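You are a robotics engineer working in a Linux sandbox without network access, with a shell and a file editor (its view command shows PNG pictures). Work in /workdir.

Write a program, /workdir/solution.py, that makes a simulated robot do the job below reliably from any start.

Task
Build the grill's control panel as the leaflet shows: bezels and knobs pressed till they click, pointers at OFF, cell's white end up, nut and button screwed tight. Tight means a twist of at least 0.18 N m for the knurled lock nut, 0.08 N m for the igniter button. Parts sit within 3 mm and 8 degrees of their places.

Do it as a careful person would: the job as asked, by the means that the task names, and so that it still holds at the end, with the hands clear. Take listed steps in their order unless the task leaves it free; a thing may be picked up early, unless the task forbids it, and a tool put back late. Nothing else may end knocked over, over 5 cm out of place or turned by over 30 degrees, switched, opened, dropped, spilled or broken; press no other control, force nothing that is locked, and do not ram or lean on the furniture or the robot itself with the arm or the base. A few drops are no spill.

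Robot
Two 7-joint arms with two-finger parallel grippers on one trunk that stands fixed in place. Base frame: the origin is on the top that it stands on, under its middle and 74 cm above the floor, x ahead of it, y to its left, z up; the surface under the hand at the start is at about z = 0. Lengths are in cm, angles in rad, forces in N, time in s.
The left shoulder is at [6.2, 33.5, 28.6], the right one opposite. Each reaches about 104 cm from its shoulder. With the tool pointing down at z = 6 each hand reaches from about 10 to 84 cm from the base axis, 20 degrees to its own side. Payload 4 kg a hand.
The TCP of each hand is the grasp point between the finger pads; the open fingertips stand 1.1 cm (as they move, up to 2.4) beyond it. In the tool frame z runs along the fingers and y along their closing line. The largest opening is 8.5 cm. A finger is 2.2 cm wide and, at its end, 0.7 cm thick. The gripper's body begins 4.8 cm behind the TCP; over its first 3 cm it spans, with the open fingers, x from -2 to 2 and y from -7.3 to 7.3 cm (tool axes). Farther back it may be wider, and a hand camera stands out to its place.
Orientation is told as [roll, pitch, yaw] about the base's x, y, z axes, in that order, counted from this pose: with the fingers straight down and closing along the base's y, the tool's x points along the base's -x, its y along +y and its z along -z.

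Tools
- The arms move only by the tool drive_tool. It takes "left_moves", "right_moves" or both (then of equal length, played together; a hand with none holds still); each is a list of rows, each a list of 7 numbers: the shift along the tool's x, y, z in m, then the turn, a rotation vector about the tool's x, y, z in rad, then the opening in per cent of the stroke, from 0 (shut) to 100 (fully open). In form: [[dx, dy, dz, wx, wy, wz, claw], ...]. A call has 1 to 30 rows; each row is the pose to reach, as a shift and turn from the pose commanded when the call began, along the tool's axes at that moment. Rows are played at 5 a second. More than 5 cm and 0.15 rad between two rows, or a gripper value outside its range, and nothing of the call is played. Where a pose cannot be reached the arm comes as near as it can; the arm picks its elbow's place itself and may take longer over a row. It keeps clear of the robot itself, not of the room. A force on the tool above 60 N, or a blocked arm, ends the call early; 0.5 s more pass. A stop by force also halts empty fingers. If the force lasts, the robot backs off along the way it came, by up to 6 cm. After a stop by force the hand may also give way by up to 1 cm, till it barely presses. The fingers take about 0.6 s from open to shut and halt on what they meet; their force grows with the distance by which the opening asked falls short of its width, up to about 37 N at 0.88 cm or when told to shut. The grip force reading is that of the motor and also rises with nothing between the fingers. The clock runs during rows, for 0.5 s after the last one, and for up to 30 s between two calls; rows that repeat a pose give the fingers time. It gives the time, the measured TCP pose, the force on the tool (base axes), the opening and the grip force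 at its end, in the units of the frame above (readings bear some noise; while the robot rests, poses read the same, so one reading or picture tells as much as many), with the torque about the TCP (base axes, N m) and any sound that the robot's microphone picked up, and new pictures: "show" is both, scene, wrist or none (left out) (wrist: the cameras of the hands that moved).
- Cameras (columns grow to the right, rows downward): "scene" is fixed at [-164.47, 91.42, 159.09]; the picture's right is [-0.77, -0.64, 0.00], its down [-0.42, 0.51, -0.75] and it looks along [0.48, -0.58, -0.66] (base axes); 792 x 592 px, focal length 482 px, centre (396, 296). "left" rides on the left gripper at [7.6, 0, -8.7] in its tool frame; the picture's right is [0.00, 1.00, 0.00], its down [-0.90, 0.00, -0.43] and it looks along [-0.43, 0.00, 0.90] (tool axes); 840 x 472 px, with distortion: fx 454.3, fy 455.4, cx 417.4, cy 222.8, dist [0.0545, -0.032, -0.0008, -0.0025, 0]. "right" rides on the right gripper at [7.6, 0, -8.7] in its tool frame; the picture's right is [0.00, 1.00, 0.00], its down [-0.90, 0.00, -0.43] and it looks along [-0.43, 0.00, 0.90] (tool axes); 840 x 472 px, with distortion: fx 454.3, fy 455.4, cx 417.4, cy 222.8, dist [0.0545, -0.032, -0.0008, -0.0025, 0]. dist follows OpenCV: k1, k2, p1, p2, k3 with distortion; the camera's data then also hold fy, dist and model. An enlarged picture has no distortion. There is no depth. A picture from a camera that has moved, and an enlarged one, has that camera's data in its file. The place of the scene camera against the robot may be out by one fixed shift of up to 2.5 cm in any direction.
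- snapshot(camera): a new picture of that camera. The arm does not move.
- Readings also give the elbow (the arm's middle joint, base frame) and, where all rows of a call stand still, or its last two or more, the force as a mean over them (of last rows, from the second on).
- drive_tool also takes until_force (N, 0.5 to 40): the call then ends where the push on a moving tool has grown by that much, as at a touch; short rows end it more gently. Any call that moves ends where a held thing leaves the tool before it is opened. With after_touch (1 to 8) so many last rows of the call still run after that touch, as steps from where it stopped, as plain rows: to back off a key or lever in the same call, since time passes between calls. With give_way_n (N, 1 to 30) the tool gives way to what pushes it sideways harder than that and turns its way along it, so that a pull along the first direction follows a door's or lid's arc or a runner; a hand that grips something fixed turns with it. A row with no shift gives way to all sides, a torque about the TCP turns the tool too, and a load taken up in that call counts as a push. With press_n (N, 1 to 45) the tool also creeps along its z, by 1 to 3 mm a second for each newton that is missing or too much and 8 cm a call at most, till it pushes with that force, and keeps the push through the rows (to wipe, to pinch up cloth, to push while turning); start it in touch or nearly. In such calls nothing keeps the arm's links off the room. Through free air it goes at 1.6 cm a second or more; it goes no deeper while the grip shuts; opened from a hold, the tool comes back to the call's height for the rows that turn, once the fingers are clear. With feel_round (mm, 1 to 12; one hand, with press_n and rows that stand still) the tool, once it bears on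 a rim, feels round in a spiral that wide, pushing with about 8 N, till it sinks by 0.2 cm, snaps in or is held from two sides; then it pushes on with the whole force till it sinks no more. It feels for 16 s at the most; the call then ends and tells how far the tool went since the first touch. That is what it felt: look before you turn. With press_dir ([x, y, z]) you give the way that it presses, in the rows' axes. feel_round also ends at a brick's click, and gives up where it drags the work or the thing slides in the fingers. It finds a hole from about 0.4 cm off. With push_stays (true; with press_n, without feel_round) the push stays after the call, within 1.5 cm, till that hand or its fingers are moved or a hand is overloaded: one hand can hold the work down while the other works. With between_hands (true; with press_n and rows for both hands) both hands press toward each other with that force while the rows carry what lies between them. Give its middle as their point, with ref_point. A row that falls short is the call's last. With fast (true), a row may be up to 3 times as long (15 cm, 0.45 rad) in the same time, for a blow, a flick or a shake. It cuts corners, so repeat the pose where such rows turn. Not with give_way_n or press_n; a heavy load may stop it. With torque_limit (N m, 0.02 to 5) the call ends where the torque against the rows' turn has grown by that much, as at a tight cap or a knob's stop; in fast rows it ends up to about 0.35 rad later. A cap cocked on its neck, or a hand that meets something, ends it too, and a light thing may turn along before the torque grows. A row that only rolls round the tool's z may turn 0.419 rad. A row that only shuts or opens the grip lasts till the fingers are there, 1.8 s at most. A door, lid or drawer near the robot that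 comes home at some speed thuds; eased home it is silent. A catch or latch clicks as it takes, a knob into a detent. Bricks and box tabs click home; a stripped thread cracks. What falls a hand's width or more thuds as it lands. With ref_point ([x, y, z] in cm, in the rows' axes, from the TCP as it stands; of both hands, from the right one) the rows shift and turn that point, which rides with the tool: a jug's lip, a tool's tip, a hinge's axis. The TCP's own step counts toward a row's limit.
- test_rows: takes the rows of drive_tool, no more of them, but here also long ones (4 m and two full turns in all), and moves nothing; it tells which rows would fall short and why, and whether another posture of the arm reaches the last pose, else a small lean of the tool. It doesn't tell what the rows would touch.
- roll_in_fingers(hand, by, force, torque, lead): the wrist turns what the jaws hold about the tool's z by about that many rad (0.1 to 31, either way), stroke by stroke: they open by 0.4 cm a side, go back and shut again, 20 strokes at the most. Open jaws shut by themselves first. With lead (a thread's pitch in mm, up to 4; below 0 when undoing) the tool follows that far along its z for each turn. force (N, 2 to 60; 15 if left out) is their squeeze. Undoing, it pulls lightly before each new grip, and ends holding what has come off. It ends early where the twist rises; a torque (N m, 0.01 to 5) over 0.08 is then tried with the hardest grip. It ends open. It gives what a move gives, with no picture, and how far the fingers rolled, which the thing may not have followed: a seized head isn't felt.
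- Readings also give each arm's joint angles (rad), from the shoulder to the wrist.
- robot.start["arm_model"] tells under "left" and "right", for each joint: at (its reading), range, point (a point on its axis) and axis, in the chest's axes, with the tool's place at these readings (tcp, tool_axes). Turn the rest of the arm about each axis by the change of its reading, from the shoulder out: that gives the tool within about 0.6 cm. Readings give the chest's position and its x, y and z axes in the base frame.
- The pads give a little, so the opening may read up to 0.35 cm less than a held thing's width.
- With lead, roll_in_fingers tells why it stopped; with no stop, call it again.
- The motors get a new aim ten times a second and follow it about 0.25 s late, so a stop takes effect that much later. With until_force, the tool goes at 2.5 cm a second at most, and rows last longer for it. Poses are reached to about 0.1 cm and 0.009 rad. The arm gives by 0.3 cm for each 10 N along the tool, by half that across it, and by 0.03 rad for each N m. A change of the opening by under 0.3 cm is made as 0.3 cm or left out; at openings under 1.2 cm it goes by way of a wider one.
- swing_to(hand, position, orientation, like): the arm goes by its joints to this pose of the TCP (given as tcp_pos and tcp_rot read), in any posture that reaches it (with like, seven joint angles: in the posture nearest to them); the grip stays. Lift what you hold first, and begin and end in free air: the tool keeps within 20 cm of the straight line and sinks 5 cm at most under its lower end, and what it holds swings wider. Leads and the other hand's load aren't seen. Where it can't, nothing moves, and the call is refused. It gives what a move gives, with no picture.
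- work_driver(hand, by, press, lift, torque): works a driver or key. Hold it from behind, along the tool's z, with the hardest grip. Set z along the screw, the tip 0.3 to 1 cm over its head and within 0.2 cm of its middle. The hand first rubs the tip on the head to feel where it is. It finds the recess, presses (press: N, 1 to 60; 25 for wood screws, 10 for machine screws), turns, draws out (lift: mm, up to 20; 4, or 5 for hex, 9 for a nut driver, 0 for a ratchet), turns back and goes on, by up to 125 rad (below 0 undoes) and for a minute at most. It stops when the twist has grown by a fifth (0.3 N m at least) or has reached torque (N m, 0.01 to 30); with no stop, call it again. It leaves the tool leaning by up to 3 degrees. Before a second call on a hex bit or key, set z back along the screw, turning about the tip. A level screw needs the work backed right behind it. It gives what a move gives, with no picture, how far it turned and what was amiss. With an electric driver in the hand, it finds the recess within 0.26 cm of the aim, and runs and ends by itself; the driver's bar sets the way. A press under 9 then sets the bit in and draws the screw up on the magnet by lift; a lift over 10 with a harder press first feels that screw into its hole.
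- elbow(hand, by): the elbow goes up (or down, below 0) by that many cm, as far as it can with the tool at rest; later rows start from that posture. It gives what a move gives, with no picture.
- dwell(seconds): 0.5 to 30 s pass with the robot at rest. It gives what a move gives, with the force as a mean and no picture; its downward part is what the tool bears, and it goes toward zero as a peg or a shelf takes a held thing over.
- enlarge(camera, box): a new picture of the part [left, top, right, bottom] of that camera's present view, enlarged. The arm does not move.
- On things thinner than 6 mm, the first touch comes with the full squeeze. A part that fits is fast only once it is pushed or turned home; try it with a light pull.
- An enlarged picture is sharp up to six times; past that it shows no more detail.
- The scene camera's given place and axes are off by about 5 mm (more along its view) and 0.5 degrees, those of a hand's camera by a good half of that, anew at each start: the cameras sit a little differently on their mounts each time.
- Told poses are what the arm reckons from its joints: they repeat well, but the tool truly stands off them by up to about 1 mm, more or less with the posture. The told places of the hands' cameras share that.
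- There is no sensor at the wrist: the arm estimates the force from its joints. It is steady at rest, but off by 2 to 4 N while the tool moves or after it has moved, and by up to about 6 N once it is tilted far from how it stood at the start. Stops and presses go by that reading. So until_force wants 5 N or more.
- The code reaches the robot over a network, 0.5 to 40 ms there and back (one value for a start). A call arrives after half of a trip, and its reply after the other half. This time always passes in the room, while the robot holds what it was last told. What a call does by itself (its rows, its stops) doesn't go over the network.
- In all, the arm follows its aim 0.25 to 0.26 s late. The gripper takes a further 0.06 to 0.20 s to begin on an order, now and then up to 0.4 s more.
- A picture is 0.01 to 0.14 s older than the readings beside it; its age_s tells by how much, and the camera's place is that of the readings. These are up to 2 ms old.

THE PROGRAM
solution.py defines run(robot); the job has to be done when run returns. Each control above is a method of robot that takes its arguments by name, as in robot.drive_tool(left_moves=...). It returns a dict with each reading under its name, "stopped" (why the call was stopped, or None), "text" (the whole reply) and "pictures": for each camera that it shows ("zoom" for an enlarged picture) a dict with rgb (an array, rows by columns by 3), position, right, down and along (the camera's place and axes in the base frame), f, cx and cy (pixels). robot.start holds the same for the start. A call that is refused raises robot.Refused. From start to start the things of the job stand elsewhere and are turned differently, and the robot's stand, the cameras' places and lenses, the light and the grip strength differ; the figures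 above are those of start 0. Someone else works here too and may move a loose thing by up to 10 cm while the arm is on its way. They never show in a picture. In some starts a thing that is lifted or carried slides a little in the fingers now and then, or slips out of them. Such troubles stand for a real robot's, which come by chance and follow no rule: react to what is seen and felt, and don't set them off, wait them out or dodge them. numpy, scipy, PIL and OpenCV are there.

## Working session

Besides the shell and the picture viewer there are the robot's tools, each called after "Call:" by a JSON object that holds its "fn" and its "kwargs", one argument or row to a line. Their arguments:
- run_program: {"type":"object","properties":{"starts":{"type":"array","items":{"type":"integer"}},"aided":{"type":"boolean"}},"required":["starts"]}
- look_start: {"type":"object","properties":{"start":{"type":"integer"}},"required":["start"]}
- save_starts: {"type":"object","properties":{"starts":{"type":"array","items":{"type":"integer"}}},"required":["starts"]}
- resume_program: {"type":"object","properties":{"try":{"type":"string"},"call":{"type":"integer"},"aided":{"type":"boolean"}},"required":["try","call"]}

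Start 0 reads:
clock: 0.0
left_tcp_pos: [48.98, 39.21, 29.28]
left_tcp_rot: [0.002, 0.0, 0.0]
left_wrist_force: [0.0, 0.0, 0.0]
left_wrist_torque: [0.0, 0.0, 0.0]
left_opening: 8.51
left_grip_force: 0.0
left_joint angles: [0.445, 0.386, 0.857, 1.545, -0.295, 1.347, -2.7]
left_elbow: [21.01, 26.71, 67.4]
right_tcp_pos: [37.46, -3.48, 33.85]
right_tcp_rot: [0.0, 0.0, 0.0]
right_wrist_force: [0.0, 0.0, 0.0]
right_wrist_torque: [0.0, 0.0, 0.0]
right_opening: 8.51
right_grip_force: 0.0
right_joint angles: [0.675, 0.293, -0.105, 1.41, 0.031, 1.44, 2.36]
right_elbow: [15.8, -25.89, 68.91]
chest position: [-0.01, -0.02, 28.55]
chest axes: [[1.0, -0.0002, 0.0], [0.0002, 1.0, 0.0], [0.0, 0.0, 1.0]]
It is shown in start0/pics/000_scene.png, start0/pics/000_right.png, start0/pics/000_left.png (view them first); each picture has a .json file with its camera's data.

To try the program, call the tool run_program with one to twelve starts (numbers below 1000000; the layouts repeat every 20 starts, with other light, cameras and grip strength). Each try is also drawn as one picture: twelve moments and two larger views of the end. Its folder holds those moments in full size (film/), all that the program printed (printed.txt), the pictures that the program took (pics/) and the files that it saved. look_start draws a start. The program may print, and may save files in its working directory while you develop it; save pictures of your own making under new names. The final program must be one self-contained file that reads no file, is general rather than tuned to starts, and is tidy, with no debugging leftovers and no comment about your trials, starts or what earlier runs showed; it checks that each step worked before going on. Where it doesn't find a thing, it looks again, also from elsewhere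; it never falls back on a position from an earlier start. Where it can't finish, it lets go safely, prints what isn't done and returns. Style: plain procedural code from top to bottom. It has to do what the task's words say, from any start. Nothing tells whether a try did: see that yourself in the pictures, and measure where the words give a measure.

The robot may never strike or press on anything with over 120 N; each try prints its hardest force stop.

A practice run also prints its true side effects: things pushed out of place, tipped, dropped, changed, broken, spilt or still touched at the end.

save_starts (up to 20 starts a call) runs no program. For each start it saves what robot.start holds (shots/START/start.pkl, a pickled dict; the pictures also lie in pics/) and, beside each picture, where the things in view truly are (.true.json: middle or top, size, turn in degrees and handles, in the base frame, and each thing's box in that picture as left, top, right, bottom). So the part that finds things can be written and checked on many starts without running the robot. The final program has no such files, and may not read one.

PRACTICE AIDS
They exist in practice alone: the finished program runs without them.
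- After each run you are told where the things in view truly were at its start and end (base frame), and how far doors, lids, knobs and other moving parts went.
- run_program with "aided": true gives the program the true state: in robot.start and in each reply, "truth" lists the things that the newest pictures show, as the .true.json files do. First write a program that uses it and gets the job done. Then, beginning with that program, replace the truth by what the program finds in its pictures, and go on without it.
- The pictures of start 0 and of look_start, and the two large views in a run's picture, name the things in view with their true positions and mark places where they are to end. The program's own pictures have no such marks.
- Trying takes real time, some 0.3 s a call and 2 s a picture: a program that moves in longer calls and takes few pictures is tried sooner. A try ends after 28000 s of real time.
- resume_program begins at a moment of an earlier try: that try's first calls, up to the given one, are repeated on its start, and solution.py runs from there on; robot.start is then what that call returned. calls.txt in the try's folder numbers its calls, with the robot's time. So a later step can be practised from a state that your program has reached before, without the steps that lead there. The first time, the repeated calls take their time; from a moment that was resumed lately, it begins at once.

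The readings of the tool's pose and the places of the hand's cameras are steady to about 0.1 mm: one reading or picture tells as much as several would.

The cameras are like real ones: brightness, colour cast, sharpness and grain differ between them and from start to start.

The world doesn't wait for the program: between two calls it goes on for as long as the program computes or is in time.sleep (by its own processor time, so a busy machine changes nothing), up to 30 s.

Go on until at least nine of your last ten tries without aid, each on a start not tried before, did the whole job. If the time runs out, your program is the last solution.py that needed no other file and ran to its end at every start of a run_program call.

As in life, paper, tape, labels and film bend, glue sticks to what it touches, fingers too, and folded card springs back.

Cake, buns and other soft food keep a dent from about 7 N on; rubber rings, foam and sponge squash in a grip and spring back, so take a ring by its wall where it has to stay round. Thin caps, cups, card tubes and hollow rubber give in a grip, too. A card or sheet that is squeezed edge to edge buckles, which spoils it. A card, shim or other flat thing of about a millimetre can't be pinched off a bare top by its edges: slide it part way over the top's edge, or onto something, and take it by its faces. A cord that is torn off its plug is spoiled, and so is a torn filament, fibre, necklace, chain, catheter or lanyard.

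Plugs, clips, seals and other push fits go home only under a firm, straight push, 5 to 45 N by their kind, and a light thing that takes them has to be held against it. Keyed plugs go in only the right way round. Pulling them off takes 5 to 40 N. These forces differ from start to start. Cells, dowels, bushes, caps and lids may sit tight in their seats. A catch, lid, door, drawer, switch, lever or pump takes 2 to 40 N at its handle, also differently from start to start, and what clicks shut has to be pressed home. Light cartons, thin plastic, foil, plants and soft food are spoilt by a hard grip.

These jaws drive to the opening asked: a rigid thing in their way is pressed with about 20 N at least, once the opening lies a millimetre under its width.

```bash
cd /workdir; ls -laR . | head -50; cat start0/pics/*.json; nproc; free -g; python3 -c "import numpy, scipy, cv2, PIL; print(numpy.__version__, scipy.__version__, cv2.__version__, PIL.__version__)"; python3 --version
```

```text
.:
total 16
drwxr-xr-x  4 agent agent 4096 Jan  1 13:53 .
drwxr-xr-x 22 root  root  4096 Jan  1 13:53 ..
drwxr-xr-x  2 agent agent 4096 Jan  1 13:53 pics
drwxr-xr-x  3 agent agent 4096 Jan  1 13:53 start0

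./pics:
total 8
drwxr-xr-x 2 agent agent 4096 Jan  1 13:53 .
drwxr-xr-x 4 agent agent 4096 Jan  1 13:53 ..

./start0:
total 12
drwxr-xr-x 3 agent agent 4096 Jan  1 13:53 .
drwxr-xr-x 4 agent agent 4096 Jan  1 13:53 ..
drwxr-xr-x 2 agent agent 4096 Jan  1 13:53 pics

./start0/pics:
total 1684
drwxr-xr-x 2 agent agent   4096 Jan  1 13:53 .
drwxr-xr-x 3 agent agent   4096 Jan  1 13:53 ..
-rw-r--r-- 1 agent agent    272 Jan  1  1970 000_left.json
-rw-r--r-- 1 agent agent 445364 Jan  1  1970 000_left.png
-rw-r--r-- 1 agent agent    273 Jan  1  1970 000_right.json
-rw-r--r-- 1 agent agent 499308 Jan  1  1970 000_right.png
-rw-r--r-- 1 agent agent    199 Jan  1  1970 000_scene.json
-rw-r--r-- 1 agent agent 753672 Jan  1  1970 000_scene.png
{"position": [41.32, 39.2, 37.96], "right": [0.0008, 1.0, -0.0008], "down": [0.9024, -0.0005, 0.4308], "along": [0.4308, -0.0011, -0.9024], "f": 454.3, "cx": 417.4, "cy": 222.8, "fy": 455.4, "dist": [0.0545, -0.032, -0.0008, -0.0025, 0], "model": "radial", "age_s": 0.022}{"position": [29.86, -3.41, 42.44], "right": [0.0019, 1.0, -0.0022], "down": [0.9023, -0.0008, 0.4311], "along": [0.4311, -0.0028, -0.9023], "f": 454.3, "cx": 417.4, "cy": 222.8, "fy": 455.4, "dist": [0.0545, -0.032, -0.0008, -0.0025, 0], "model": "radial", "age_s": 0.028}{"position": [-164.47, 91.42, 159.09], "right": [-0.7723, -0.6353, 0.0], "down": [-0.4201, 0.5107, -0.7501], "along": [0.4765, -0.5793, -0.6613], "f": 482.4, "cx": 396.0, "cy": 296.0, "age_s": 0.042}2
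               total        used        free      shared  buff/cache   available
Mem:               3           0           3           0           0           3
Swap:              0           0           0
2.3.5 1.16.1 4.12.0 12.3.0
Python 3.13.15
```

View /workdir/start0/pics/000_scene.png

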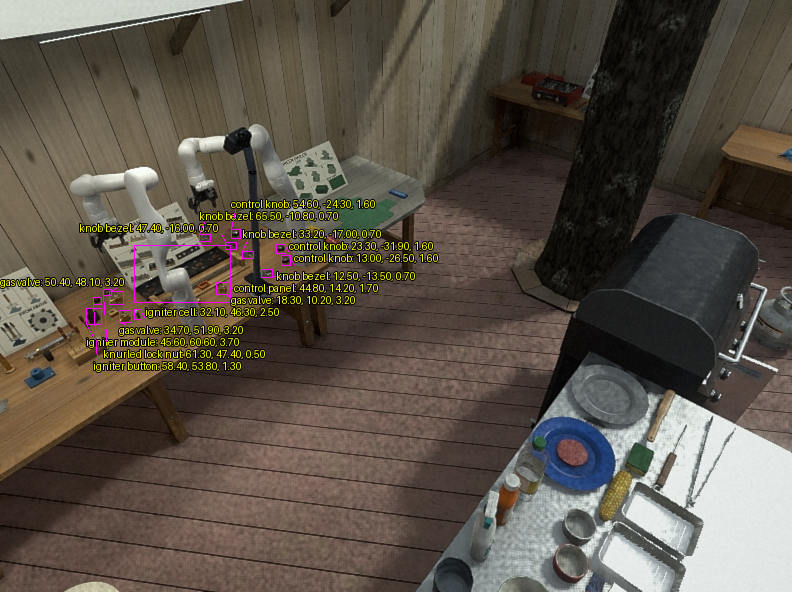

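View /workdir/start0/pics/000_right.png

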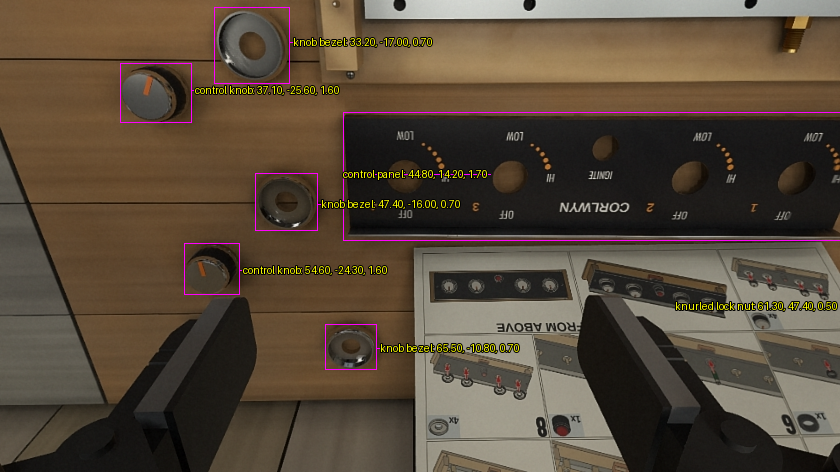

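View /workdir/start0/pics/000_left.png

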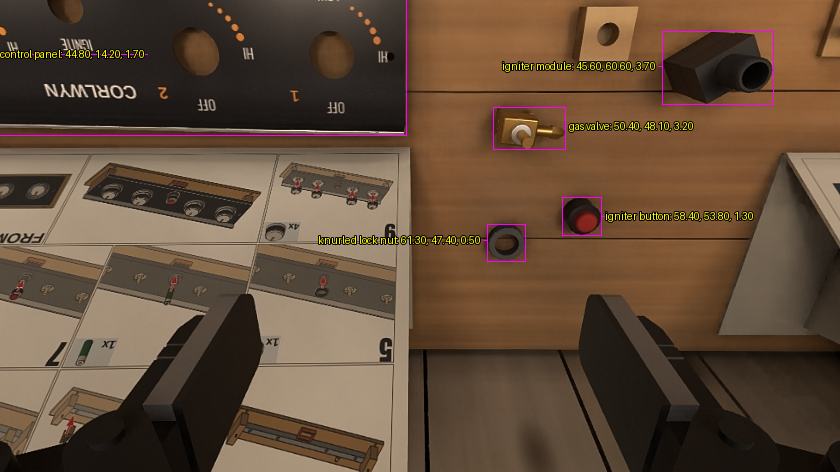

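Call:
{"fn": "save_starts", "kwargs": {
  "starts": [0,1,2,3,4,5,6,7,8,9,10,11,12,13,14,15,16,17,18,19]
}}

```text
shots/0: start.pkl, pics/000_scene.true.json, pics/000_right.true.json, pics/000_left.true.json
shots/1: start.pkl, pics/000_scene.true.json, pics/000_right.true.json, pics/000_left.true.json
shots/2: start.pkl, pics/000_scene.true.json, pics/000_right.true.json, pics/000_left.true.json
shots/3: start.pkl, pics/000_scene.true.json, pics/000_right.true.json, pics/000_left.true.json
shots/4: start.pkl, pics/000_scene.true.json, pics/000_right.true.json, pics/000_left.true.json
shots/5: start.pkl, pics/000_scene.true.json, pics/000_right.true.json, pics/000_left.true.json
shots/6: start.pkl, pics/000_scene.true.json, pics/000_right.true.json, pics/000_left.true.json
shots/7: start.pkl, pics/000_scene.true.json, pics/000_right.true.json, pics/000_left.true.json
shots/8: start.pkl, pics/000_scene.true.json, pics/000_right.true.json, pics/000_left.true.json
shots/9: start.pkl, pics/000_scene.true.json, pics/000_right.true.json, pics/000_left.true.json
shots/10: start.pkl, pics/000_scene.true.json, pics/000_right.true.json, pics/000_left.true.json
shots/11: start.pkl, pics/000_scene.true.json, pics/000_right.true.json, pics/000_left.true.json
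shots/12: start.pkl, pics/000_scene.true.json, pics/000_right.true.json, pics/000_left.true.json
shots/13: start.pkl, pics/000_scene.true.json, pics/000_right.true.json, pics/000_left.true.json
shots/14: start.pkl, pics/000_scene.true.json, pics/000_right.true.json, pics/000_left.true.json
shots/15: start.pkl, pics/000_scene.true.json, pics/000_right.true.json, pics/000_left.true.json
shots/16: start.pkl, pics/000_scene.true.json, pics/000_right.true.json, pics/000_left.true.json
shots/17: start.pkl, pics/000_scene.true.json, pics/000_right.true.json, pics/000_left.true.json
shots/18: start.pkl, pics/000_scene.true.json, pics/000_right.true.json, pics/000_left.true.json
shots/19: start.pkl, pics/000_scene.true.json, pics/000_right.true.json, pics/000_left.true.json
```

Call:
{"fn": "look_start", "kwargs": {
  "start": 1
}}

```text
clock: 0.0
left_tcp_pos: [44.99, 30.47, 30.18]
left_tcp_rot: [0.0, 0.0, 0.0]
left_wrist_force: [0.0, 0.0, 0.0]
left_wrist_torque: [0.0, 0.0, 0.0]
left_opening: 8.53
left_grip_force: 0.2
left_joint angles: [-0.377, 0.258, -0.564, 1.621, 0.141, 1.304, 2.932]
left_elbow: [15.51, 37.42, 69.4]
right_tcp_pos: [36.71, -8.14, 37.09]
right_tcp_rot: [0.0, 0.0, 0.0]
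right_wrist_force: [0.0, 0.0, 0.0]
right_wrist_torque: [0.0, 0.0, 0.0]
right_opening: 8.53
right_grip_force: 0.0
right_joint angles: [0.424, 0.211, -0.326, 1.426, 0.066, 1.515, 2.395]
right_elbow: [14.1, -29.99, 69.8]
chest position: [0.02, 0.0, 28.59]
chest axes: [[1.0, 0.0, 0.0], [0.0, 1.0, 0.0], [0.0, 0.0, 1.0]]
pictures: runs/002_start1/pics/000_scene.png, runs/002_start1/pics/000_right.png, runs/002_start1/pics/000_left.png
```

```bash
cd /workdir; ls shots/0 shots/0/pics; cat shots/0/pics/000_scene.true.json; echo; cat shots/0/pics/000_right.true.json; echo; python3 -c "
import pickle
s=pickle.load(open('shots/0/start.pkl','rb'))
for k,v in s.items():
    if k=='pictures':
        for kk,vv in v.items(): print(kk,{a:(b if a!='rgb' else b.shape) for a,b in vv.items()})
    else: print(k,repr(v))
"
```

```text
shots/0:
pics
start.pkl

shots/0/pics:
000_left.json
000_left.png
000_left.true.json
000_right.json
000_right.png
000_right.true.json
000_scene.json
000_scene.png
000_scene.true.json
{"time_s": 0.0, "things": [{"name": "control panel", "centre": [44.8, 14.2, 1.7], "size": [48.0, 11.0, 3.3], "yaw": -91.0, "tilt": 0, "foot_top_z": [0.0, 3.3], "box": [134, 245, 230, 302]}, {"name": "gas valve", "centre": [34.7, 51.9, 3.2], "size": [2.2, 5.1, 6.4], "yaw": 19.0, "tilt": 0, "foot_top_z": [0.0, 6.4], "box": [119, 310, 131, 322]}, {"name": "gas valve", "centre": [50.4, 48.1, 3.2], "size": [2.2, 5.1, 6.4], "yaw": -5.0, "tilt": 0, "foot_top_z": [0.0, 6.4], "box": [109, 291, 123, 304]}, {"name": "gas valve", "centre": [18.3, 10.2, 3.2], "size": [2.2, 5.1, 6.4], "yaw": -55.0, "tilt": 0, "foot_top_z": [0.0, 6.4], "box": [216, 282, 227, 294]}, {"name": "igniter module", "centre": [45.6, 60.6, 3.7], "size": [4.0, 2.8, 7.4], "yaw": -57.0, "tilt": 0, "foot_top_z": [0.0, 7.4],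 "box": [86, 308, 101, 324]}, {"name": "igniter cell", "centre": [32.1, 46.3, 2.5], "size": [1.4, 1.4, 5.0], "yaw": -71.0, "tilt": 0, "foot_top_z": [0.0, 5.0], "box": [134, 309, 141, 319]}, {"name": "knob bezel", "centre": [12.5, -13.5, 0.7], "size": [5.8, 5.5, 1.3], "yaw": 109.0, "tilt": 0, "foot_top_z": [0.0, 1.3], "box": [261, 269, 272, 277]}, {"name": "control knob", "centre": [13.0, -26.5, 1.6], "size": [4.5, 4.5, 3.2], "yaw": -4.0, "tilt": 0, "foot_top_z": [0.0, 3.2], "box": [281, 255, 290, 265]}, {"name": "knob bezel", "centre": [33.2, -17.0, 0.7], "size": [5.8, 5.5, 1.3], "yaw": -22.0, "tilt": 0, "foot_top_z": [0.0, 1.3], "box": [242, 251, 253, 258]}, {"name": "control knob", "centre": [23.3, -31.9, 1.6], "size": [4.5, 4.5, 3.2], "yaw": -48.0, "tilt": 0, "foot_top_z": [0.0, 3.2], "box": [276, 244, 285, 253]}, {"name": "knob bezel", "centre": [47.4, -16.0, 0.7], "size": [5.8, 5.5, 1.3], "yaw": 174.0, "tilt": 0, "foot_top_z": [0.0, 1.3], "box": [225, 242, 236, 249]}, {"name": "control knob", "centre": [37.1, -25.6, 1.6], "size": [4.5, 4.5, 3.2], "yaw": 62.0, "tilt": 0, "foot_top_z": [0.0, 3.2]}, {"name": "knob bezel", "centre": [65.5, -10.8, 0.7], "size": [5.8, 5.5, 1.3], "yaw": 107.0, "tilt": 0, "foot_top_z": [0.0, 1.3], "box": [199, 234, 210, 241]}, {"name": "control knob", "centre": [54.6, -24.3, 1.6], "size": [4.5, 4.5, 3.2], "yaw": 93.0, "tilt": 0, "foot_top_z": [0.0, 3.2], "box": [231, 229, 240, 238]}, {"name": "knurled lock nut", "centre": [61.3, 47.4, 0.5], "size": [3.4, 3.2, 1.0], "yaw": 168.0, "tilt": 0, "foot_top_z": [0.0, 1.0], "box": [103, 289, 111, 295]}, {"name": "igniter button", "centre": [58.4, 53.8, 1.3], "size": [2.9, 2.9, 2.5], "yaw": 147.0, "tilt": 0, "foot_top_z": [0.0, 2.5], "box": [93, 297, 101, 304]}]}
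{"time_s": 0.0, "things": [{"name": "control panel", "centre": [44.8, 14.2, 1.7], "size": [48.0, 11.0, 3.3], "yaw": -91.0, "tilt": 0, "foot_top_z": [0.0, 3.3], "box": [343, 112, 862, 240]}, {"name": "gas valve", "centre": [34.7, 51.9, 3.2], "size": [2.2, 5.1, 6.4], "yaw": 19.0, "tilt": 0, "foot_top_z": [0.0, 6.4]}, {"name": "gas valve", "centre": [50.4, 48.1, 3.2], "size": [2.2, 5.1, 6.4], "yaw": -5.0, "tilt": 0, "foot_top_z": [0.0, 6.4]}, {"name": "gas valve", "centre": [18.3, 10.2, 3.2], "size": [2.2, 5.1, 6.4], "yaw": -55.0, "tilt": 0, "foot_top_z": [0.0, 6.4]}, {"name": "igniter module", "centre": [45.6, 60.6, 3.7], "size": [4.0, 2.8, 7.4], "yaw": -57.0, "tilt": 0, "foot_top_z": [0.0, 7.4]}, {"name": "igniter cell", "centre": [32.1, 46.3, 2.5], "size": [1.4, 1.4, 5.0], "yaw": -71.0, "tilt": 0, "foot_top_z": [0.0, 5.0]}, {"name": "knob bezel", "centre": [12.5, -13.5, 0.7], "size": [5.8, 5.5, 1.3], "yaw": 109.0, "tilt": 0, "foot_top_z": [0.0, 1.3]}, {"name": "control knob", "centre": [13.0, -26.5, 1.6], "size": [4.5, 4.5, 3.2], "yaw": -4.0, "tilt": 0, "foot_top_z": [0.0, 3.2]}, {"name": "knob bezel", "centre": [33.2, -17.0, 0.7], "size": [5.8, 5.5, 1.3], "yaw": -22.0, "tilt": 0, "foot_top_z": [0.0, 1.3], "box": [214, 7, 289, 83]}, {"name": "control knob", "centre": [23.3, -31.9, 1.6], "size": [4.5, 4.5, 3.2], "yaw": -48.0, "tilt": 0, "foot_top_z": [0.0, 3.2]}, {"name": "knob bezel", "centre": [47.4, -16.0, 0.7], "size": [5.8, 5.5, 1.3], "yaw": 174.0, "tilt": 0, "foot_top_z": [0.0, 1.3], "box": [255, 173, 317, 230]}, {"name": "control knob", "centre": [37.1, -25.6, 1.6], "size": [4.5, 4.5, 3.2], "yaw": 62.0, "tilt": 0, "foot_top_z": [0.0, 3.2], "box": [120, 63, 191, 122]}, {"name": "knob bezel", "centre": [65.5, -10.8, 0.7], "size": [5.8, 5.5, 1.3], "yaw": 107.0, "tilt":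 0, "foot_top_z": [0.0, 1.3], "box": [325, 324, 376, 369]}, {"name": "control knob", "centre": [54.6, -24.3, 1.6], "size": [4.5, 4.5, 3.2], "yaw": 93.0, "tilt": 0, "foot_top_z": [0.0, 3.2], "box": [184, 243, 239, 294]}, {"name": "knurled lock nut", "centre": [61.3, 47.4, 0.5], "size": [3.4, 3.2, 1.0], "yaw": 168.0, "tilt": 0, "foot_top_z": [0.0, 1.0], "box": [858, 301, 862, 309]}, {"name": "igniter button", "centre": [58.4, 53.8, 1.3], "size": [2.9, 2.9, 2.5], "yaw": 147.0, "tilt": 0, "foot_top_z": [0.0, 2.5]}]}
stopped None
text 'clock: 0.0\nleft_tcp_pos: [48.98, 39.21, 29.28]\nleft_tcp_rot: [0.002, 0.0, 0.0]\nleft_wrist_force: [0.0, 0.0, 0.0]\nleft_wrist_torque: [0.0, 0.0, 0.0]\nleft_opening: 8.51\nleft_grip_force: 0.0\nleft_joint angles: [0.445, 0.386, 0.857, 1.545, -0.295, 1.347, -2.7]\nleft_elbow: [21.01, 26.71, 67.4]\nright_tcp_pos: [37.46, -3.48, 33.85]\nright_tcp_rot: [0.0, 0.0, 0.0]\nright_wrist_force: [0.0, 0.0, 0.0]\nright_wrist_torque: [0.0, 0.0, 0.0]\nright_opening: 8.51\nright_grip_force: 0.0\nright_joint angles: [0.675, 0.293, -0.105, 1.41, 0.031, 1.44, 2.36]\nright_elbow: [15.8, -25.89, 68.91]\nchest position: [-0.01, -0.02, 28.55]\nchest axes: [[1.0, -0.0002, 0.0], [0.0002, 1.0, 0.0], [0.0, 0.0, 1.0]]'
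clock 0.0
left_tcp_pos [48.98, 39.21, 29.28]
left_tcp_rot [0.002, 0.0, 0.0]
left_wrist_force [0.0, 0.0, 0.0]
left_wrist_torque [0.0, 0.0, 0.0]
left_opening 8.51
left_grip_force 0.0
left_joint angles [0.445, 0.386, 0.857, 1.545, -0.295, 1.347, -2.7]
left_elbow [21.01, 26.71, 67.4]
right_tcp_pos [37.46, -3.48, 33.85]
right_tcp_rot [0.0, 0.0, 0.0]
right_wrist_force [0.0, 0.0, 0.0]
right_wrist_torque [0.0, 0.0, 0.0]
right_opening 8.51
right_grip_force 0.0
right_joint angles [0.675, 0.293, -0.105, 1.41, 0.031, 1.44, 2.36]
right_elbow [15.8, -25.89, 68.91]
chest position [-0.01, -0.02, 28.55]
chest axes [[1.0, -0.0002, 0.0], [0.0002, 1.0, 0.0], [0.0, 0.0, 1.0]]
scene {'position': array([-164.47,   91.42,  159.09]), 'right': array([-0.7723, -0.6353,  0.    ]), 'down': array([-0.4201,  0.5107, -0.7501]), 'along': array([ 0.4765, -0.5793, -0.6613]), 'f': 482.4, 'cx': 396.0, 'cy': 296.0, 'age_s': 0.042, 'rgb': (592, 792, 3)}
right {'position': array([29.86, -3.41, 42.44]), 'right': array([ 0.0019,  1.    , -0.0022]), 'down': array([ 9.023e-01, -8.000e-04,  4.311e-01]), 'along': array([ 0.4311, -0.0028, -0.9023]), 'f': 454.3, 'cx': 417.4, 'cy': 222.8, 'fy': 455.4, 'dist': array([ 0.0545, -0.032 , -0.0008, -0.0025,  0.    ]), 'model': 'radial', 'age_s': 0.028, 'rgb': (472, 840, 3)}
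left {'position': array([41.32, 39.2 , 37.96]), 'right': array([ 8.e-04,  1.e+00, -8.e-04]), 'down': array([ 9.024e-01, -5.000e-04,  4.308e-01]), 'along': array([ 0.4308, -0.0011, -0.9024]), 'f': 454.3, 'cx': 417.4, 'cy': 222.8, 'fy': 455.4, 'dist': array([ 0.0545, -0.032 , -0.0008, -0.0025,  0.    ]), 'model': 'radial', 'age_s': 0.022, 'rgb': (472, 840, 3)}
arm_model {'left': {'at': [0.44419, 0.38554, 0.85643, 1.54409, -0.29479, 1.3467, -2.70055], 'range': [[-3.05433, 3.05433], [-2.19911, 2.19911], [-3.05433, 3.05433], [0.03491, 2.53073], [-3.05433, 3.05433], [-2.04204, 2.04204], [-3.05433, 3.05433]], 'point': [[6.0, 33.0, -12.83], [6.23, 33.49, 0.0], [13.65, 30.66, 19.5], [21.02, 26.69, 38.81], [39.61, 34.81, 34.01], [48.96, 39.21, 31.66], [48.97, 39.21, 14.92]], 'axis': [[0.0, 0.0, -1.0], [0.4298, 0.9029, 0.0], [0.3396, -0.1616, 0.9266], [-0.3506, 0.8924, 0.2841], [0.8816, 0.4169, -0.2216], [-0.4273, 0.9041, 0.001], [0.0001, 0.0011, -1.0]], 'slides': [False, False, False, False, False, False, False], 'tcp': [48.97, 39.23, 0.71], 'tool_axes': [[-1.0, -0.0005, -0.0001], [-0.0005, 1.0, 0.0011], [0.0001, 0.0011, -1.0]]}, 'right': {'at': [0.67614, 0.29322, -0.10489, 1.40988, 0.03107, 1.44007, 2.36038], 'range': [[-3.05433, 3.05433], [-2.19911, 2.19911], [-3.05433, 3.05433], [0.03491, 2.53073], [-3.05433, 3.05433], [-2.04204, 2.04204], [-3.05433, 3.05433]], 'point': [[6.0, -33.0, -12.83], [6.34, -33.42, 0.0], [11.48, -30.11, 20.14], [15.77, -25.85, 40.3], [30.01, -10.85, 37.61], [37.46, -3.45, 36.22], [37.45, -3.44, 19.48]], 'axis': [[0.0, 0.0, 1.0], [-0.6258, 0.78, 0.0], [-0.2254, -0.1809, -0.9573], [-0.7006, 0.7129, 0.0303], [-0.7044, -0.6978, 0.1303], [-0.7038, 0.7104, -0.0006], [-0.0004, 0.0004, 1.0]], 'slides': [False, False, False, False, False, False, False], 'tcp':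 [37.46, -3.45, 5.27], 'tool_axes': [[-1.0, 0.0004, -0.0004], [0.0004, 1.0, -0.0004], [0.0004, -0.0004, -1.0]]}}
```

View /workdir/runs/002_start1/pics/000_scene.png

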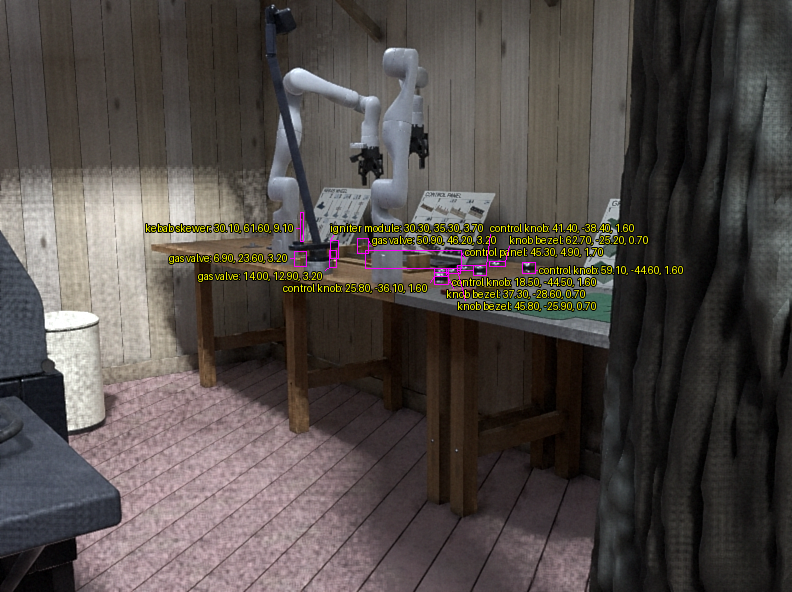

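```bash
cd /workdir; cat > lay.py <<'E'
import json,pickle,collections
for s in range(20):
    seen={}
    for c in ('scene','left','right'):
        for t in json.load(open(f'shots/{s}/pics/000_{c}.true.json'))['things']:
            seen[(t['name'],tuple(t['centre']))]=t
    st=pickle.load(open(f'shots/{s}/start.pkl','rb'))
    print('==',s,st['left_tcp_pos'],st['right_tcp_pos'],st['chest position'], 'sh',st['arm_model']['left']['point'][0])
    d=collections.defaultdict(list)
    for (n,c),t in seen.items(): d[n].append(t)
    for n,l in d.items():
        print('  ',n,l[0]['size'],' '.join(f"({t['centre'][0]:.0f},{t['centre'][1]:.0f},{t['yaw']:.0f}{',T%d'%t['tilt'] if t['tilt'] else ''})" for t in l), [k for k in l[0] if k not in('name','centre','size','yaw','tilt','foot_top_z','box')] or '')
E
python3 lay.py
```

```text
== 0 [48.98, 39.21, 29.28] [37.46, -3.48, 33.85] [-0.01, -0.02, 28.55] sh [6.0, 33.0, -12.83]
   control panel [48.0, 11.0, 3.3] (45,14,-91) 
   gas valve [2.2, 5.1, 6.4] (35,52,19) (50,48,-5) (18,10,-55) 
   igniter module [4.0, 2.8, 7.4] (46,61,-57) 
   igniter cell [1.4, 1.4, 5.0] (32,46,-71) 
   knob bezel [5.8, 5.5, 1.3] (12,-14,109) (33,-17,-22) (47,-16,174) (66,-11,107) 
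   control knob [4.5, 4.5, 3.2] (13,-26,-4) (23,-32,-48) (37,-26,62) (55,-24,93) 
   knurled lock nut [3.4, 3.2, 1.0] (61,47,168) 
   igniter button [2.9, 2.9, 2.5] (58,54,147) 
== 1 [44.99, 30.47, 30.18] [36.71, -8.14, 37.09] [0.02, 0.0, 28.59] sh [6.0, 33.0, -12.83]
   control panel [48.0, 11.0, 3.3] (45,5,-92) 
   gas valve [2.2, 5.1, 6.4] (51,46,56) (14,13,-177) (7,24,53) 
   igniter module [4.0, 2.8, 7.4] (30,35,81) 
   igniter cell [1.4, 1.4, 5.0] (40,55,-161) 
   control knob [4.5, 4.5, 3.2] (18,-44,-168) (26,-36,-113) (41,-38,-176) (59,-45,147) 
   knob bezel [5.8, 5.5, 1.3] (37,-29,-76) (46,-26,176) (63,-25,168) 
   knurled lock nut [3.4, 3.2, 1.0] (46,34,-3) 
   igniter button [2.9, 2.9, 2.5] (52,52,75) 
   kebab skewer [1.3, 1.3, 17.0] (30,62,-90,T1) 
== 2 [46.0, -1.45, 37.57] [39.14, -48.99, 35.28] [0.02, 0.02, 28.57] sh [6.0, 33.0, -12.83]
   control panel [48.0, 11.0, 3.3] (45,-26,-90) 
   gas valve [2.2, 5.1, 6.4] (10,7,71) (22,5,178) (58,16,-162) (8,-12,142) 
   igniter module [4.0, 2.8, 7.4] (48,6,-118) 
   igniter cell [1.4, 1.4, 5.0] (36,16,-94) 
   knob bezel [5.8, 5.5, 1.3] (8,-46,-8) (28,-61,-63) (38,-60,3) (48,-55,-93) 
   control knob [4.5, 4.5, 3.2] (12,-72,-126) (22,-72,-123) (36,-67,174) (58,-65,-26) 
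   knurled lock nut [3.4, 3.2, 1.0] (59,8,-17) 
== 3 [43.7, 14.29, 32.33] [46.99, -27.29, 32.22] [-0.02, 0.01, 28.58] sh [6.0, 33.0, -12.83]
   control panel [48.0, 11.0, 3.3] (45,-6,-88) 
   gas valve [2.2, 5.1, 6.4] (18,-16,108) (14,13,-54) (42,25,66) (15,5,111) 
   igniter module [4.0, 2.8, 7.4] (51,26,87) 
   igniter cell [1.4, 1.4, 5.0] (55,39,-119) 
   knob bezel [5.8, 5.5, 1.3] (32,-41,-61) (44,-37,-87) (65,-37,25) 
   control knob [4.5, 4.5, 3.2] (42,-52,-106) (51,-47,-57) 
   knurled lock nut [3.4, 3.2, 1.0] (58,27,165) 
   igniter button [2.9, 2.9, 2.5] (38,41,174) 
   leaflet [42.0, 19.3, 26.5] (64,-6,-88) 
   kebab skewer [1.3, 1.3, 17.0] (30,47,-90,T1) 
== 4 [45.49, 29.76, 34.9] [44.0, -13.36, 33.17] [-0.0, -0.01, 28.6] sh [6.0, 33.0, -12.83]
   control panel [48.0, 11.0, 3.3] (44,-2,-91) 
   gas valve [2.2, 5.1, 6.4] (42,31,68) (15,28,-148) 
   igniter module [4.0, 2.8, 7.4] (63,45,-33) 
   control knob [4.5, 4.5, 3.2] (32,-43,-149) (42,-40,91) (54,-48,76) 
   knob bezel [5.8, 5.5, 1.3] (41,-31,-87) (54,-32,-88) 
   knurled lock nut [3.4, 3.2, 1.0] (53,31,-33) 
   igniter button [2.9, 2.9, 2.5] (45,48,106) 
   leaflet [42.0, 19.3, 26.5] (63,1,-92) 
   kebab skewer [1.3, 1.3, 17.0] (30,52,-90,T1) (25,52,-90,T1) (30,57,-90,T1) (25,56,-90,T1) 
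== 5 [45.05, 30.35, 28.79] [36.3, -9.76, 34.74] [0.0, 0.02, 28.6] sh [6.0, 33.0, -12.83]
   control panel [48.0, 11.0, 3.3] (45,5,-88) 
   gas valve [2.2, 5.1, 6.4] (11,46,14) (30,36,-156) (18,39,167) (8,19,-45) 
   igniter module [4.0, 2.8, 7.4] (15,15,169) 
   igniter cell [1.4, 1.4, 5.0] (27,42,66) 
   knob bezel [5.8, 5.5, 1.3] (6,-17,-118) (43,-26,165) (60,-27,-88) 
   control knob [4.5, 4.5, 3.2] (22,-38,61) (35,-36,-28) (37,-44,54) (55,-45,86) 
   knurled lock nut [3.4, 3.2, 1.0] (59,33,49) 
   igniter button [2.9, 2.9, 2.5] (57,52,-27) 
== 6 [43.99, 13.36, 28.76] [47.56, -26.29, 29.42] [-0.0, 0.0, 28.58] sh [6.0, 33.0, -12.83]
   control panel [48.0, 11.0, 3.3] (46,-6,-91) 
   gas valve [2.2, 5.1, 6.4] (44,22,158) (67,28,-129) 
   igniter module [4.0, 2.8, 7.4] (59,25,-151) 
   igniter cell [1.4, 1.4, 5.0] (40,36,-19) 
   knob bezel [5.8, 5.5, 1.3] (19,-37,-166) (30,-37,15) (39,-38,79) (60,-36,-99) 
   control knob [4.5, 4.5, 3.2] (18,-55,17) (26,-49,-117) (40,-48,99) (50,-46,54) 
   knurled lock nut [3.4, 3.2, 1.0] (52,23,-107) 
   igniter button [2.9, 2.9, 2.5] (49,31,-168) 
   leaflet [42.0, 19.3, 26.5] (64,-3,-88) 
== 7 [50.66, 30.7, 26.79] [43.21, -15.79, 29.28] [0.0, 0.0, 28.59] sh [6.0, 33.0, -12.83]
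   control panel [48.0, 11.0, 3.3] (45,-6,-91) 
   gas valve [2.2, 5.1, 6.4] (43,28,-147) (69,27,-111) (18,41,97) (20,30,-170) 
   igniter module [4.0, 2.8, 7.4] (63,19,147) 
   igniter cell [1.4, 1.4, 5.0] (38,29,57) 
   knob bezel [5.8, 5.5, 1.3] (22,-43,58) (34,-37,-103) (43,-36,102) (60,-35,97) 
   control knob [4.5, 4.5, 3.2] (35,-47,-121) (43,-44,22) (59,-43,-156) 
   knurled lock nut [3.4, 3.2, 1.0] (47,40,-117) 
   igniter button [2.9, 2.9, 2.5] (63,32,-113) 
== 8 [38.8, 24.67, 31.83] [42.78, -16.89, 31.19] [0.0, 0.0, 28.58] sh [6.0, 33.0, -12.83]
   control panel [48.0, 11.0, 3.3] (46,-1,-90) 
   gas valve [2.2, 5.1, 6.4] (18,-0,-1) (33,38,111) 
   igniter module [4.0, 2.8, 7.4] (39,31,-7) 
   igniter cell [1.4, 1.4, 5.0] (55,36,82) 
   knob bezel [5.8, 5.5, 1.3] (16,-35,-102) (28,-34,-61) (43,-31,-60) (57,-34,158) 
   control knob [4.5, 4.5, 3.2] (26,-43,-11) (36,-48,-147) (48,-40,165) (56,-43,-112) 
   knurled lock nut [3.4, 3.2, 1.0] (64,25,127) 
   igniter button [2.9, 2.9, 2.5] (46,28,-55) 
   kebab skewer [1.3, 1.3, 17.0] (30,52,-90,T1) 
== 9 [54.32, 1.34, 29.09] [44.22, -41.19, 28.86] [-0.01, 0.01, 28.57] sh [6.0, 33.0, -12.83]
   control panel [48.0, 11.0, 3.3] (46,-18,-90) 
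   gas valve [2.2, 5.1, 6.4] (21,-9,134) (43,27,-54) (4,8,-162) (32,26,-125) 
   igniter module [4.0, 2.8, 7.4] (9,-0,103) 
   igniter cell [1.4, 1.4, 5.0] (51,23,-2) 
   knob bezel [5.8, 5.5, 1.3] (22,-48,123) (32,-47,-98) (41,-50,-78) (50,-50,62) 
   control knob [4.5, 4.5, 3.2] (6,-45,94) (22,-56,88) (33,-60,156) (42,-60,162) 
   knurled lock nut [3.4, 3.2, 1.0] (58,12,167) 
== 10 [45.63, 42.96, 35.25] [45.51, -6.71, 37.35] [0.01, 0.0, 28.59] sh [6.0, 33.0, -12.83]
   control panel [48.0, 11.0, 3.3] (45,12,-93) 
   gas valve [2.2, 5.1, 6.4] (36,57,75) (18,44,116) (24,53,68) 
   igniter module [4.0, 2.8, 7.4] (43,62,175) 
   igniter cell [1.4, 1.4, 5.0] (55,52,140) 
   knob bezel [5.8, 5.5, 1.3] (13,-5,-119) (34,-19,-89) (43,-20,-90) (60,-17,-89) 
   control knob [4.5, 4.5, 3.2] (11,-18,110) (22,-30,-94) (35,-34,149) (52,-34,-60) 
   knurled lock nut [3.4, 3.2, 1.0] (45,42,89) 
   igniter button [2.9, 2.9, 2.5] (60,54,-133) 
== 11 [48.15, 40.22, 31.36] [37.36, -4.83, 33.61] [0.0, 0.02, 28.59] sh [6.0, 33.0, -12.83]
   control panel [48.0, 11.0, 3.3] (45,9,-90) 
   gas valve [2.2, 5.1, 6.4] (44,39,-135) (36,41,-170) (58,40,-43) (28,46,-114) 
   igniter module [4.0, 2.8, 7.4] (19,20,-117) 
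   igniter cell [1.4, 1.4, 5.0] (36,63,61) 
   knob bezel [5.8, 5.5, 1.3] (18,-16,-92) (24,-24,-107) (42,-26,-63) (52,-24,41) 
   control knob [4.5, 4.5, 3.2] (18,-37,-176) (32,-36,-118) (44,-35,127) (64,-21,170) 
   knurled lock nut [3.4, 3.2, 1.0] (55,33,-79) 
== 12 [46.78, 27.65, 35.52] [43.85, -13.75, 26.72] [0.0, 0.01, 28.58] sh [6.0, 33.0, -12.83]
   control panel [48.0, 11.0, 3.3] (40,2,-91) 
   gas valve [2.2, 5.1, 6.4] (11,4,92) (16,42,74) (12,24,-151) (23,43,155) 
   igniter module [4.0, 2.8, 7.4] (11,14,132) 
   igniter cell [1.4, 1.4, 5.0] (31,43,112) 
   knob bezel [5.8, 5.5, 1.3] (5,-18,-147) (26,-30,-112) (37,-29,-62) (57,-28,100) 
   control knob [4.5, 4.5, 3.2] (33,-41,170) (42,-44,47) 
   knurled lock nut [3.4, 3.2, 1.0] (56,36,36) 
   igniter button [2.9, 2.9, 2.5] (57,44,-174) 
   leaflet [42.0, 19.3, 26.5] (59,1,-90) 
== 13 [46.19, 28.69, 30.43] [36.9, -7.39, 33.36] [0.01, 0.0, 28.59] sh [6.0, 33.0, -12.83]
   control panel [48.0, 11.0, 3.3] (44,4,-91) 
   gas valve [2.2, 5.1, 6.4] (52,39,4) (25,40,-48) (44,53,-34) 
   igniter module [4.0, 2.8, 7.4] (11,2,8) 
   igniter cell [1.4, 1.4, 5.0] (41,30,-7) 
   knob bezel [5.8, 5.5, 1.3] (18,-27,-56) (34,-32,-106) (45,-37,-22) (56,-23,36) 
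   control knob [4.5, 4.5, 3.2] (23,-45,41) (23,-37,-110) (37,-44,80) (54,-40,169) 
   knurled lock nut [3.4, 3.2, 1.0] (58,34,23) 
   igniter button [2.9, 2.9, 2.5] (59,43,28) 
== 14 [54.21, 4.02, 29.25] [35.41, -29.33, 35.44] [-0.0, -0.0, 28.57] sh [6.0, 33.0, -12.83]
   control panel [48.0, 11.0, 3.3] (36,-14,-88) 
   gas valve [2.2, 5.1, 6.4] (49,9,168) 
   igniter module [4.0, 2.8, 7.4] (46,16,-156) 
   knob bezel [5.8, 5.5, 1.3] (-3,-52,-84) (23,-47,-99) (32,-44,-109) (42,-51,-124) 
   control knob [4.5, 4.5, 3.2] (5,-64,-52) (14,-48,-116) (29,-56,-6) (51,-54,-32) 
   leaflet [42.0, 19.3, 26.5] (55,-20,-90) 
== 15 [36.62, 8.76, 33.16] [47.47, -26.57, 28.16] [0.0, -0.0, 28.58] sh [6.0, 33.0, -12.83]
   control panel [48.0, 11.0, 3.3] (46,-9,-91) 
   gas valve [2.2, 5.1, 6.4] (26,28,-19) (37,34,-95) (45,22,172) 
   igniter module [4.0, 2.8, 7.4] (18,4,-12) 
   igniter cell [1.4, 1.4, 5.0] (50,24,-161) 
   knob bezel [5.8, 5.5, 1.3] (21,-43,3) (33,-42,-79) (41,-44,-99) (56,-39,74) 
   control knob [4.5, 4.5, 3.2] (11,-50,83) (16,-57,113) (35,-53,-170) (55,-50,-14) 
   knurled lock nut [3.4, 3.2, 1.0] (57,27,-57) 
   igniter button [2.9, 2.9, 2.5] (49,29,32) 
== 16 [42.4, 17.8, 33.75] [46.29, -28.5, 28.91] [-0.01, -0.01, 28.58] sh [6.0, 33.0, -12.83]
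   control panel [48.0, 11.0, 3.3] (46,-6,-89) 
   gas valve [2.2, 5.1, 6.4] (50,23,-4) (20,31,-145) 
   igniter cell [1.4, 1.4, 5.0] (41,22,68) 
   knob bezel [5.8, 5.5, 1.3] (19,-25,-51) (30,-38,-104) (42,-36,-82) (55,-42,-12) 
   control knob [4.5, 4.5, 3.2] (16,-39,118) (23,-52,26) (39,-46,-84) (53,-52,-113) 
   knurled lock nut [3.4, 3.2, 1.0] (59,16,-140) 
   igniter button [2.9, 2.9, 2.5] (67,23,-142) 
   leaflet [42.0, 19.3, 26.5] (64,-9,-88) 
   kebab skewer [1.3, 1.3, 17.0] (25,51,-90,T1) 
== 17 [42.68, 33.63, 34.83] [45.43, -7.19, 36.13] [0.01, 0.0, 28.58] sh [6.0, 33.0, -12.83]
   control panel [48.0, 11.0, 3.3] (39,3,-92) 
   gas valve [2.2, 5.1, 6.4] (44,53,117) (24,45,62) (31,36,-71) 
   igniter module [4.0, 2.8, 7.4] (59,33,-33) 
   igniter cell [1.4, 1.4, 5.0] (35,47,-169) 
   knob bezel [5.8, 5.5, 1.3] (4,-13,83) (20,-27,-69) (37,-29,-110) (53,-24,-77) 
   control knob [4.5, 4.5, 3.2] (2,-23,-28) (15,-35,-126) (32,-39,-56) (46,-30,4) 
   knurled lock nut [3.4, 3.2, 1.0] (51,35,-137) 
   igniter button [2.9, 2.9, 2.5] (41,33,-93) 
== 18 [53.7, -8.7, 28.67] [17.07, -66.2, 34.62] [0.0, 0.01, 28.59] sh [6.0, 33.0, -12.83]
   control panel [48.0, 11.0, 3.3] (44,-28,-90) 
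   gas valve [2.2, 5.1, 6.4] (16,-5,-8) (46,1,-159) (16,4,-65) (68,10,-98) 
   igniter module [4.0, 2.8, 7.4] (27,7,7) 
   knob bezel [5.8, 5.5, 1.3] (13,-55,5) (23,-57,-69) (34,-58,-14) (63,-54,-61) 
   control knob [4.5, 4.5, 3.2] (22,-68,121) (32,-72,47) (46,-70,-80) (59,-72,-36) 
   igniter button [2.9, 2.9, 2.5] (45,22,-55) 
   leaflet [42.0, 19.3, 26.5] (62,-23,-89) 
== 19 [47.52, 26.35, 34.89] [35.36, -12.55, 37.33] [-0.02, -0.0, 28.57] sh [6.0, 33.0, -12.83]
   control panel [48.0, 11.0, 3.3] (45,0,-88) 
   gas valve [2.2, 5.1, 6.4] (49,30,61) (38,45,38) (11,-0,-147) 
   igniter module [4.0, 2.8, 7.4] (24,39,42) 
   igniter cell [1.4, 1.4, 5.0] (41,33,-25) 
   knob bezel [5.8, 5.5, 1.3] (11,-23,-42) (29,-32,-112) (48,-31,-1) (57,-33,112) 
   control knob [4.5, 4.5, 3.2] (28,-49,-178) (39,-41,50) (55,-46,8) 
   knurled lock nut [3.4, 3.2, 1.0] (49,40,8) 
   igniter button [2.9, 2.9, 2.5] (50,46,-75) 
   kebab skewer [1.3, 1.3, 17.0] (25,52,-90,T1) 
```

```bash
mkdir -p /workdir/dev; cd /workdir; cat > dev/base.py <<'E'
import math, json, pickle
import numpy as np
import cv2
from scipy.spatial.transform import Rotation as Rot

R0 = np.diag([-1.0, 1.0, -1.0])
S = {}

def rot(roll=0.0, pitch=0.0, yaw=0.0):
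    return Rot.from_euler('xyz', [roll, pitch, yaw]).as_matrix() @ R0

def pose(hand):
    r = S['last']
    return np.array(r[hand + '_tcp_pos'], float), rot(*r[hand + '_tcp_rot'])

def keep(r):
    S['last'] = r
    return r

def rows_to(hand, p1, R1, claw, step=4.0, astep=0.13):
    p0, Ra = pose(hand)
    d = Ra.T @ (np.asarray(p1, float) - p0)
    w = Rot.from_matrix(Ra.T @ R1).as_rotvec()
    n = int(max(1, math.ceil(np.linalg.norm(d) / step), math.ceil(np.linalg.norm(w) / astep)))
    return [list(d / 100 * k / n) + list(w * k / n) + [claw] for k in range(1, n + 1)]

def go(robot, hand, p1, R1, claw=100, step=4.0, **kw):
    while True:
        rows = rows_to(hand, p1, R1, claw, step)
        r = keep(robot.drive_tool(**{hand + '_moves': rows[:30]}, **kw))
        if len(rows) <= 30 or r['stopped']:
            return r
E
cat dev/base.py > solution.py; cat >> solution.py <<'E'

def run(robot):
    keep(robot.start)
    print(json.dumps(robot.start['truth']))
    r = go(robot, 'left', [40, 14, 35], rot(0, -0.5, 0), show='wrist')
    print(r['text'])
    print({k: v for k, v in r.items() if k not in ('text', 'pictures', 'truth')})
    for box in ([140, 0, 420, 160], [420, 0, 700, 160], [140,150,420,310], [420,150,700,310]):
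        robot.enlarge(camera='left', box=box)
    r = go(robot, 'left', [30, 40, 45], rot(0, 0.44, 0), show='wrist')
    print(r['text'])
    r = go(robot, 'right', [30, 5, 35], rot(0, 0.44, 0), show='wrist')
    print(r['text'])
    print(json.dumps(r['truth']))
E
```

```text
(no output)
```

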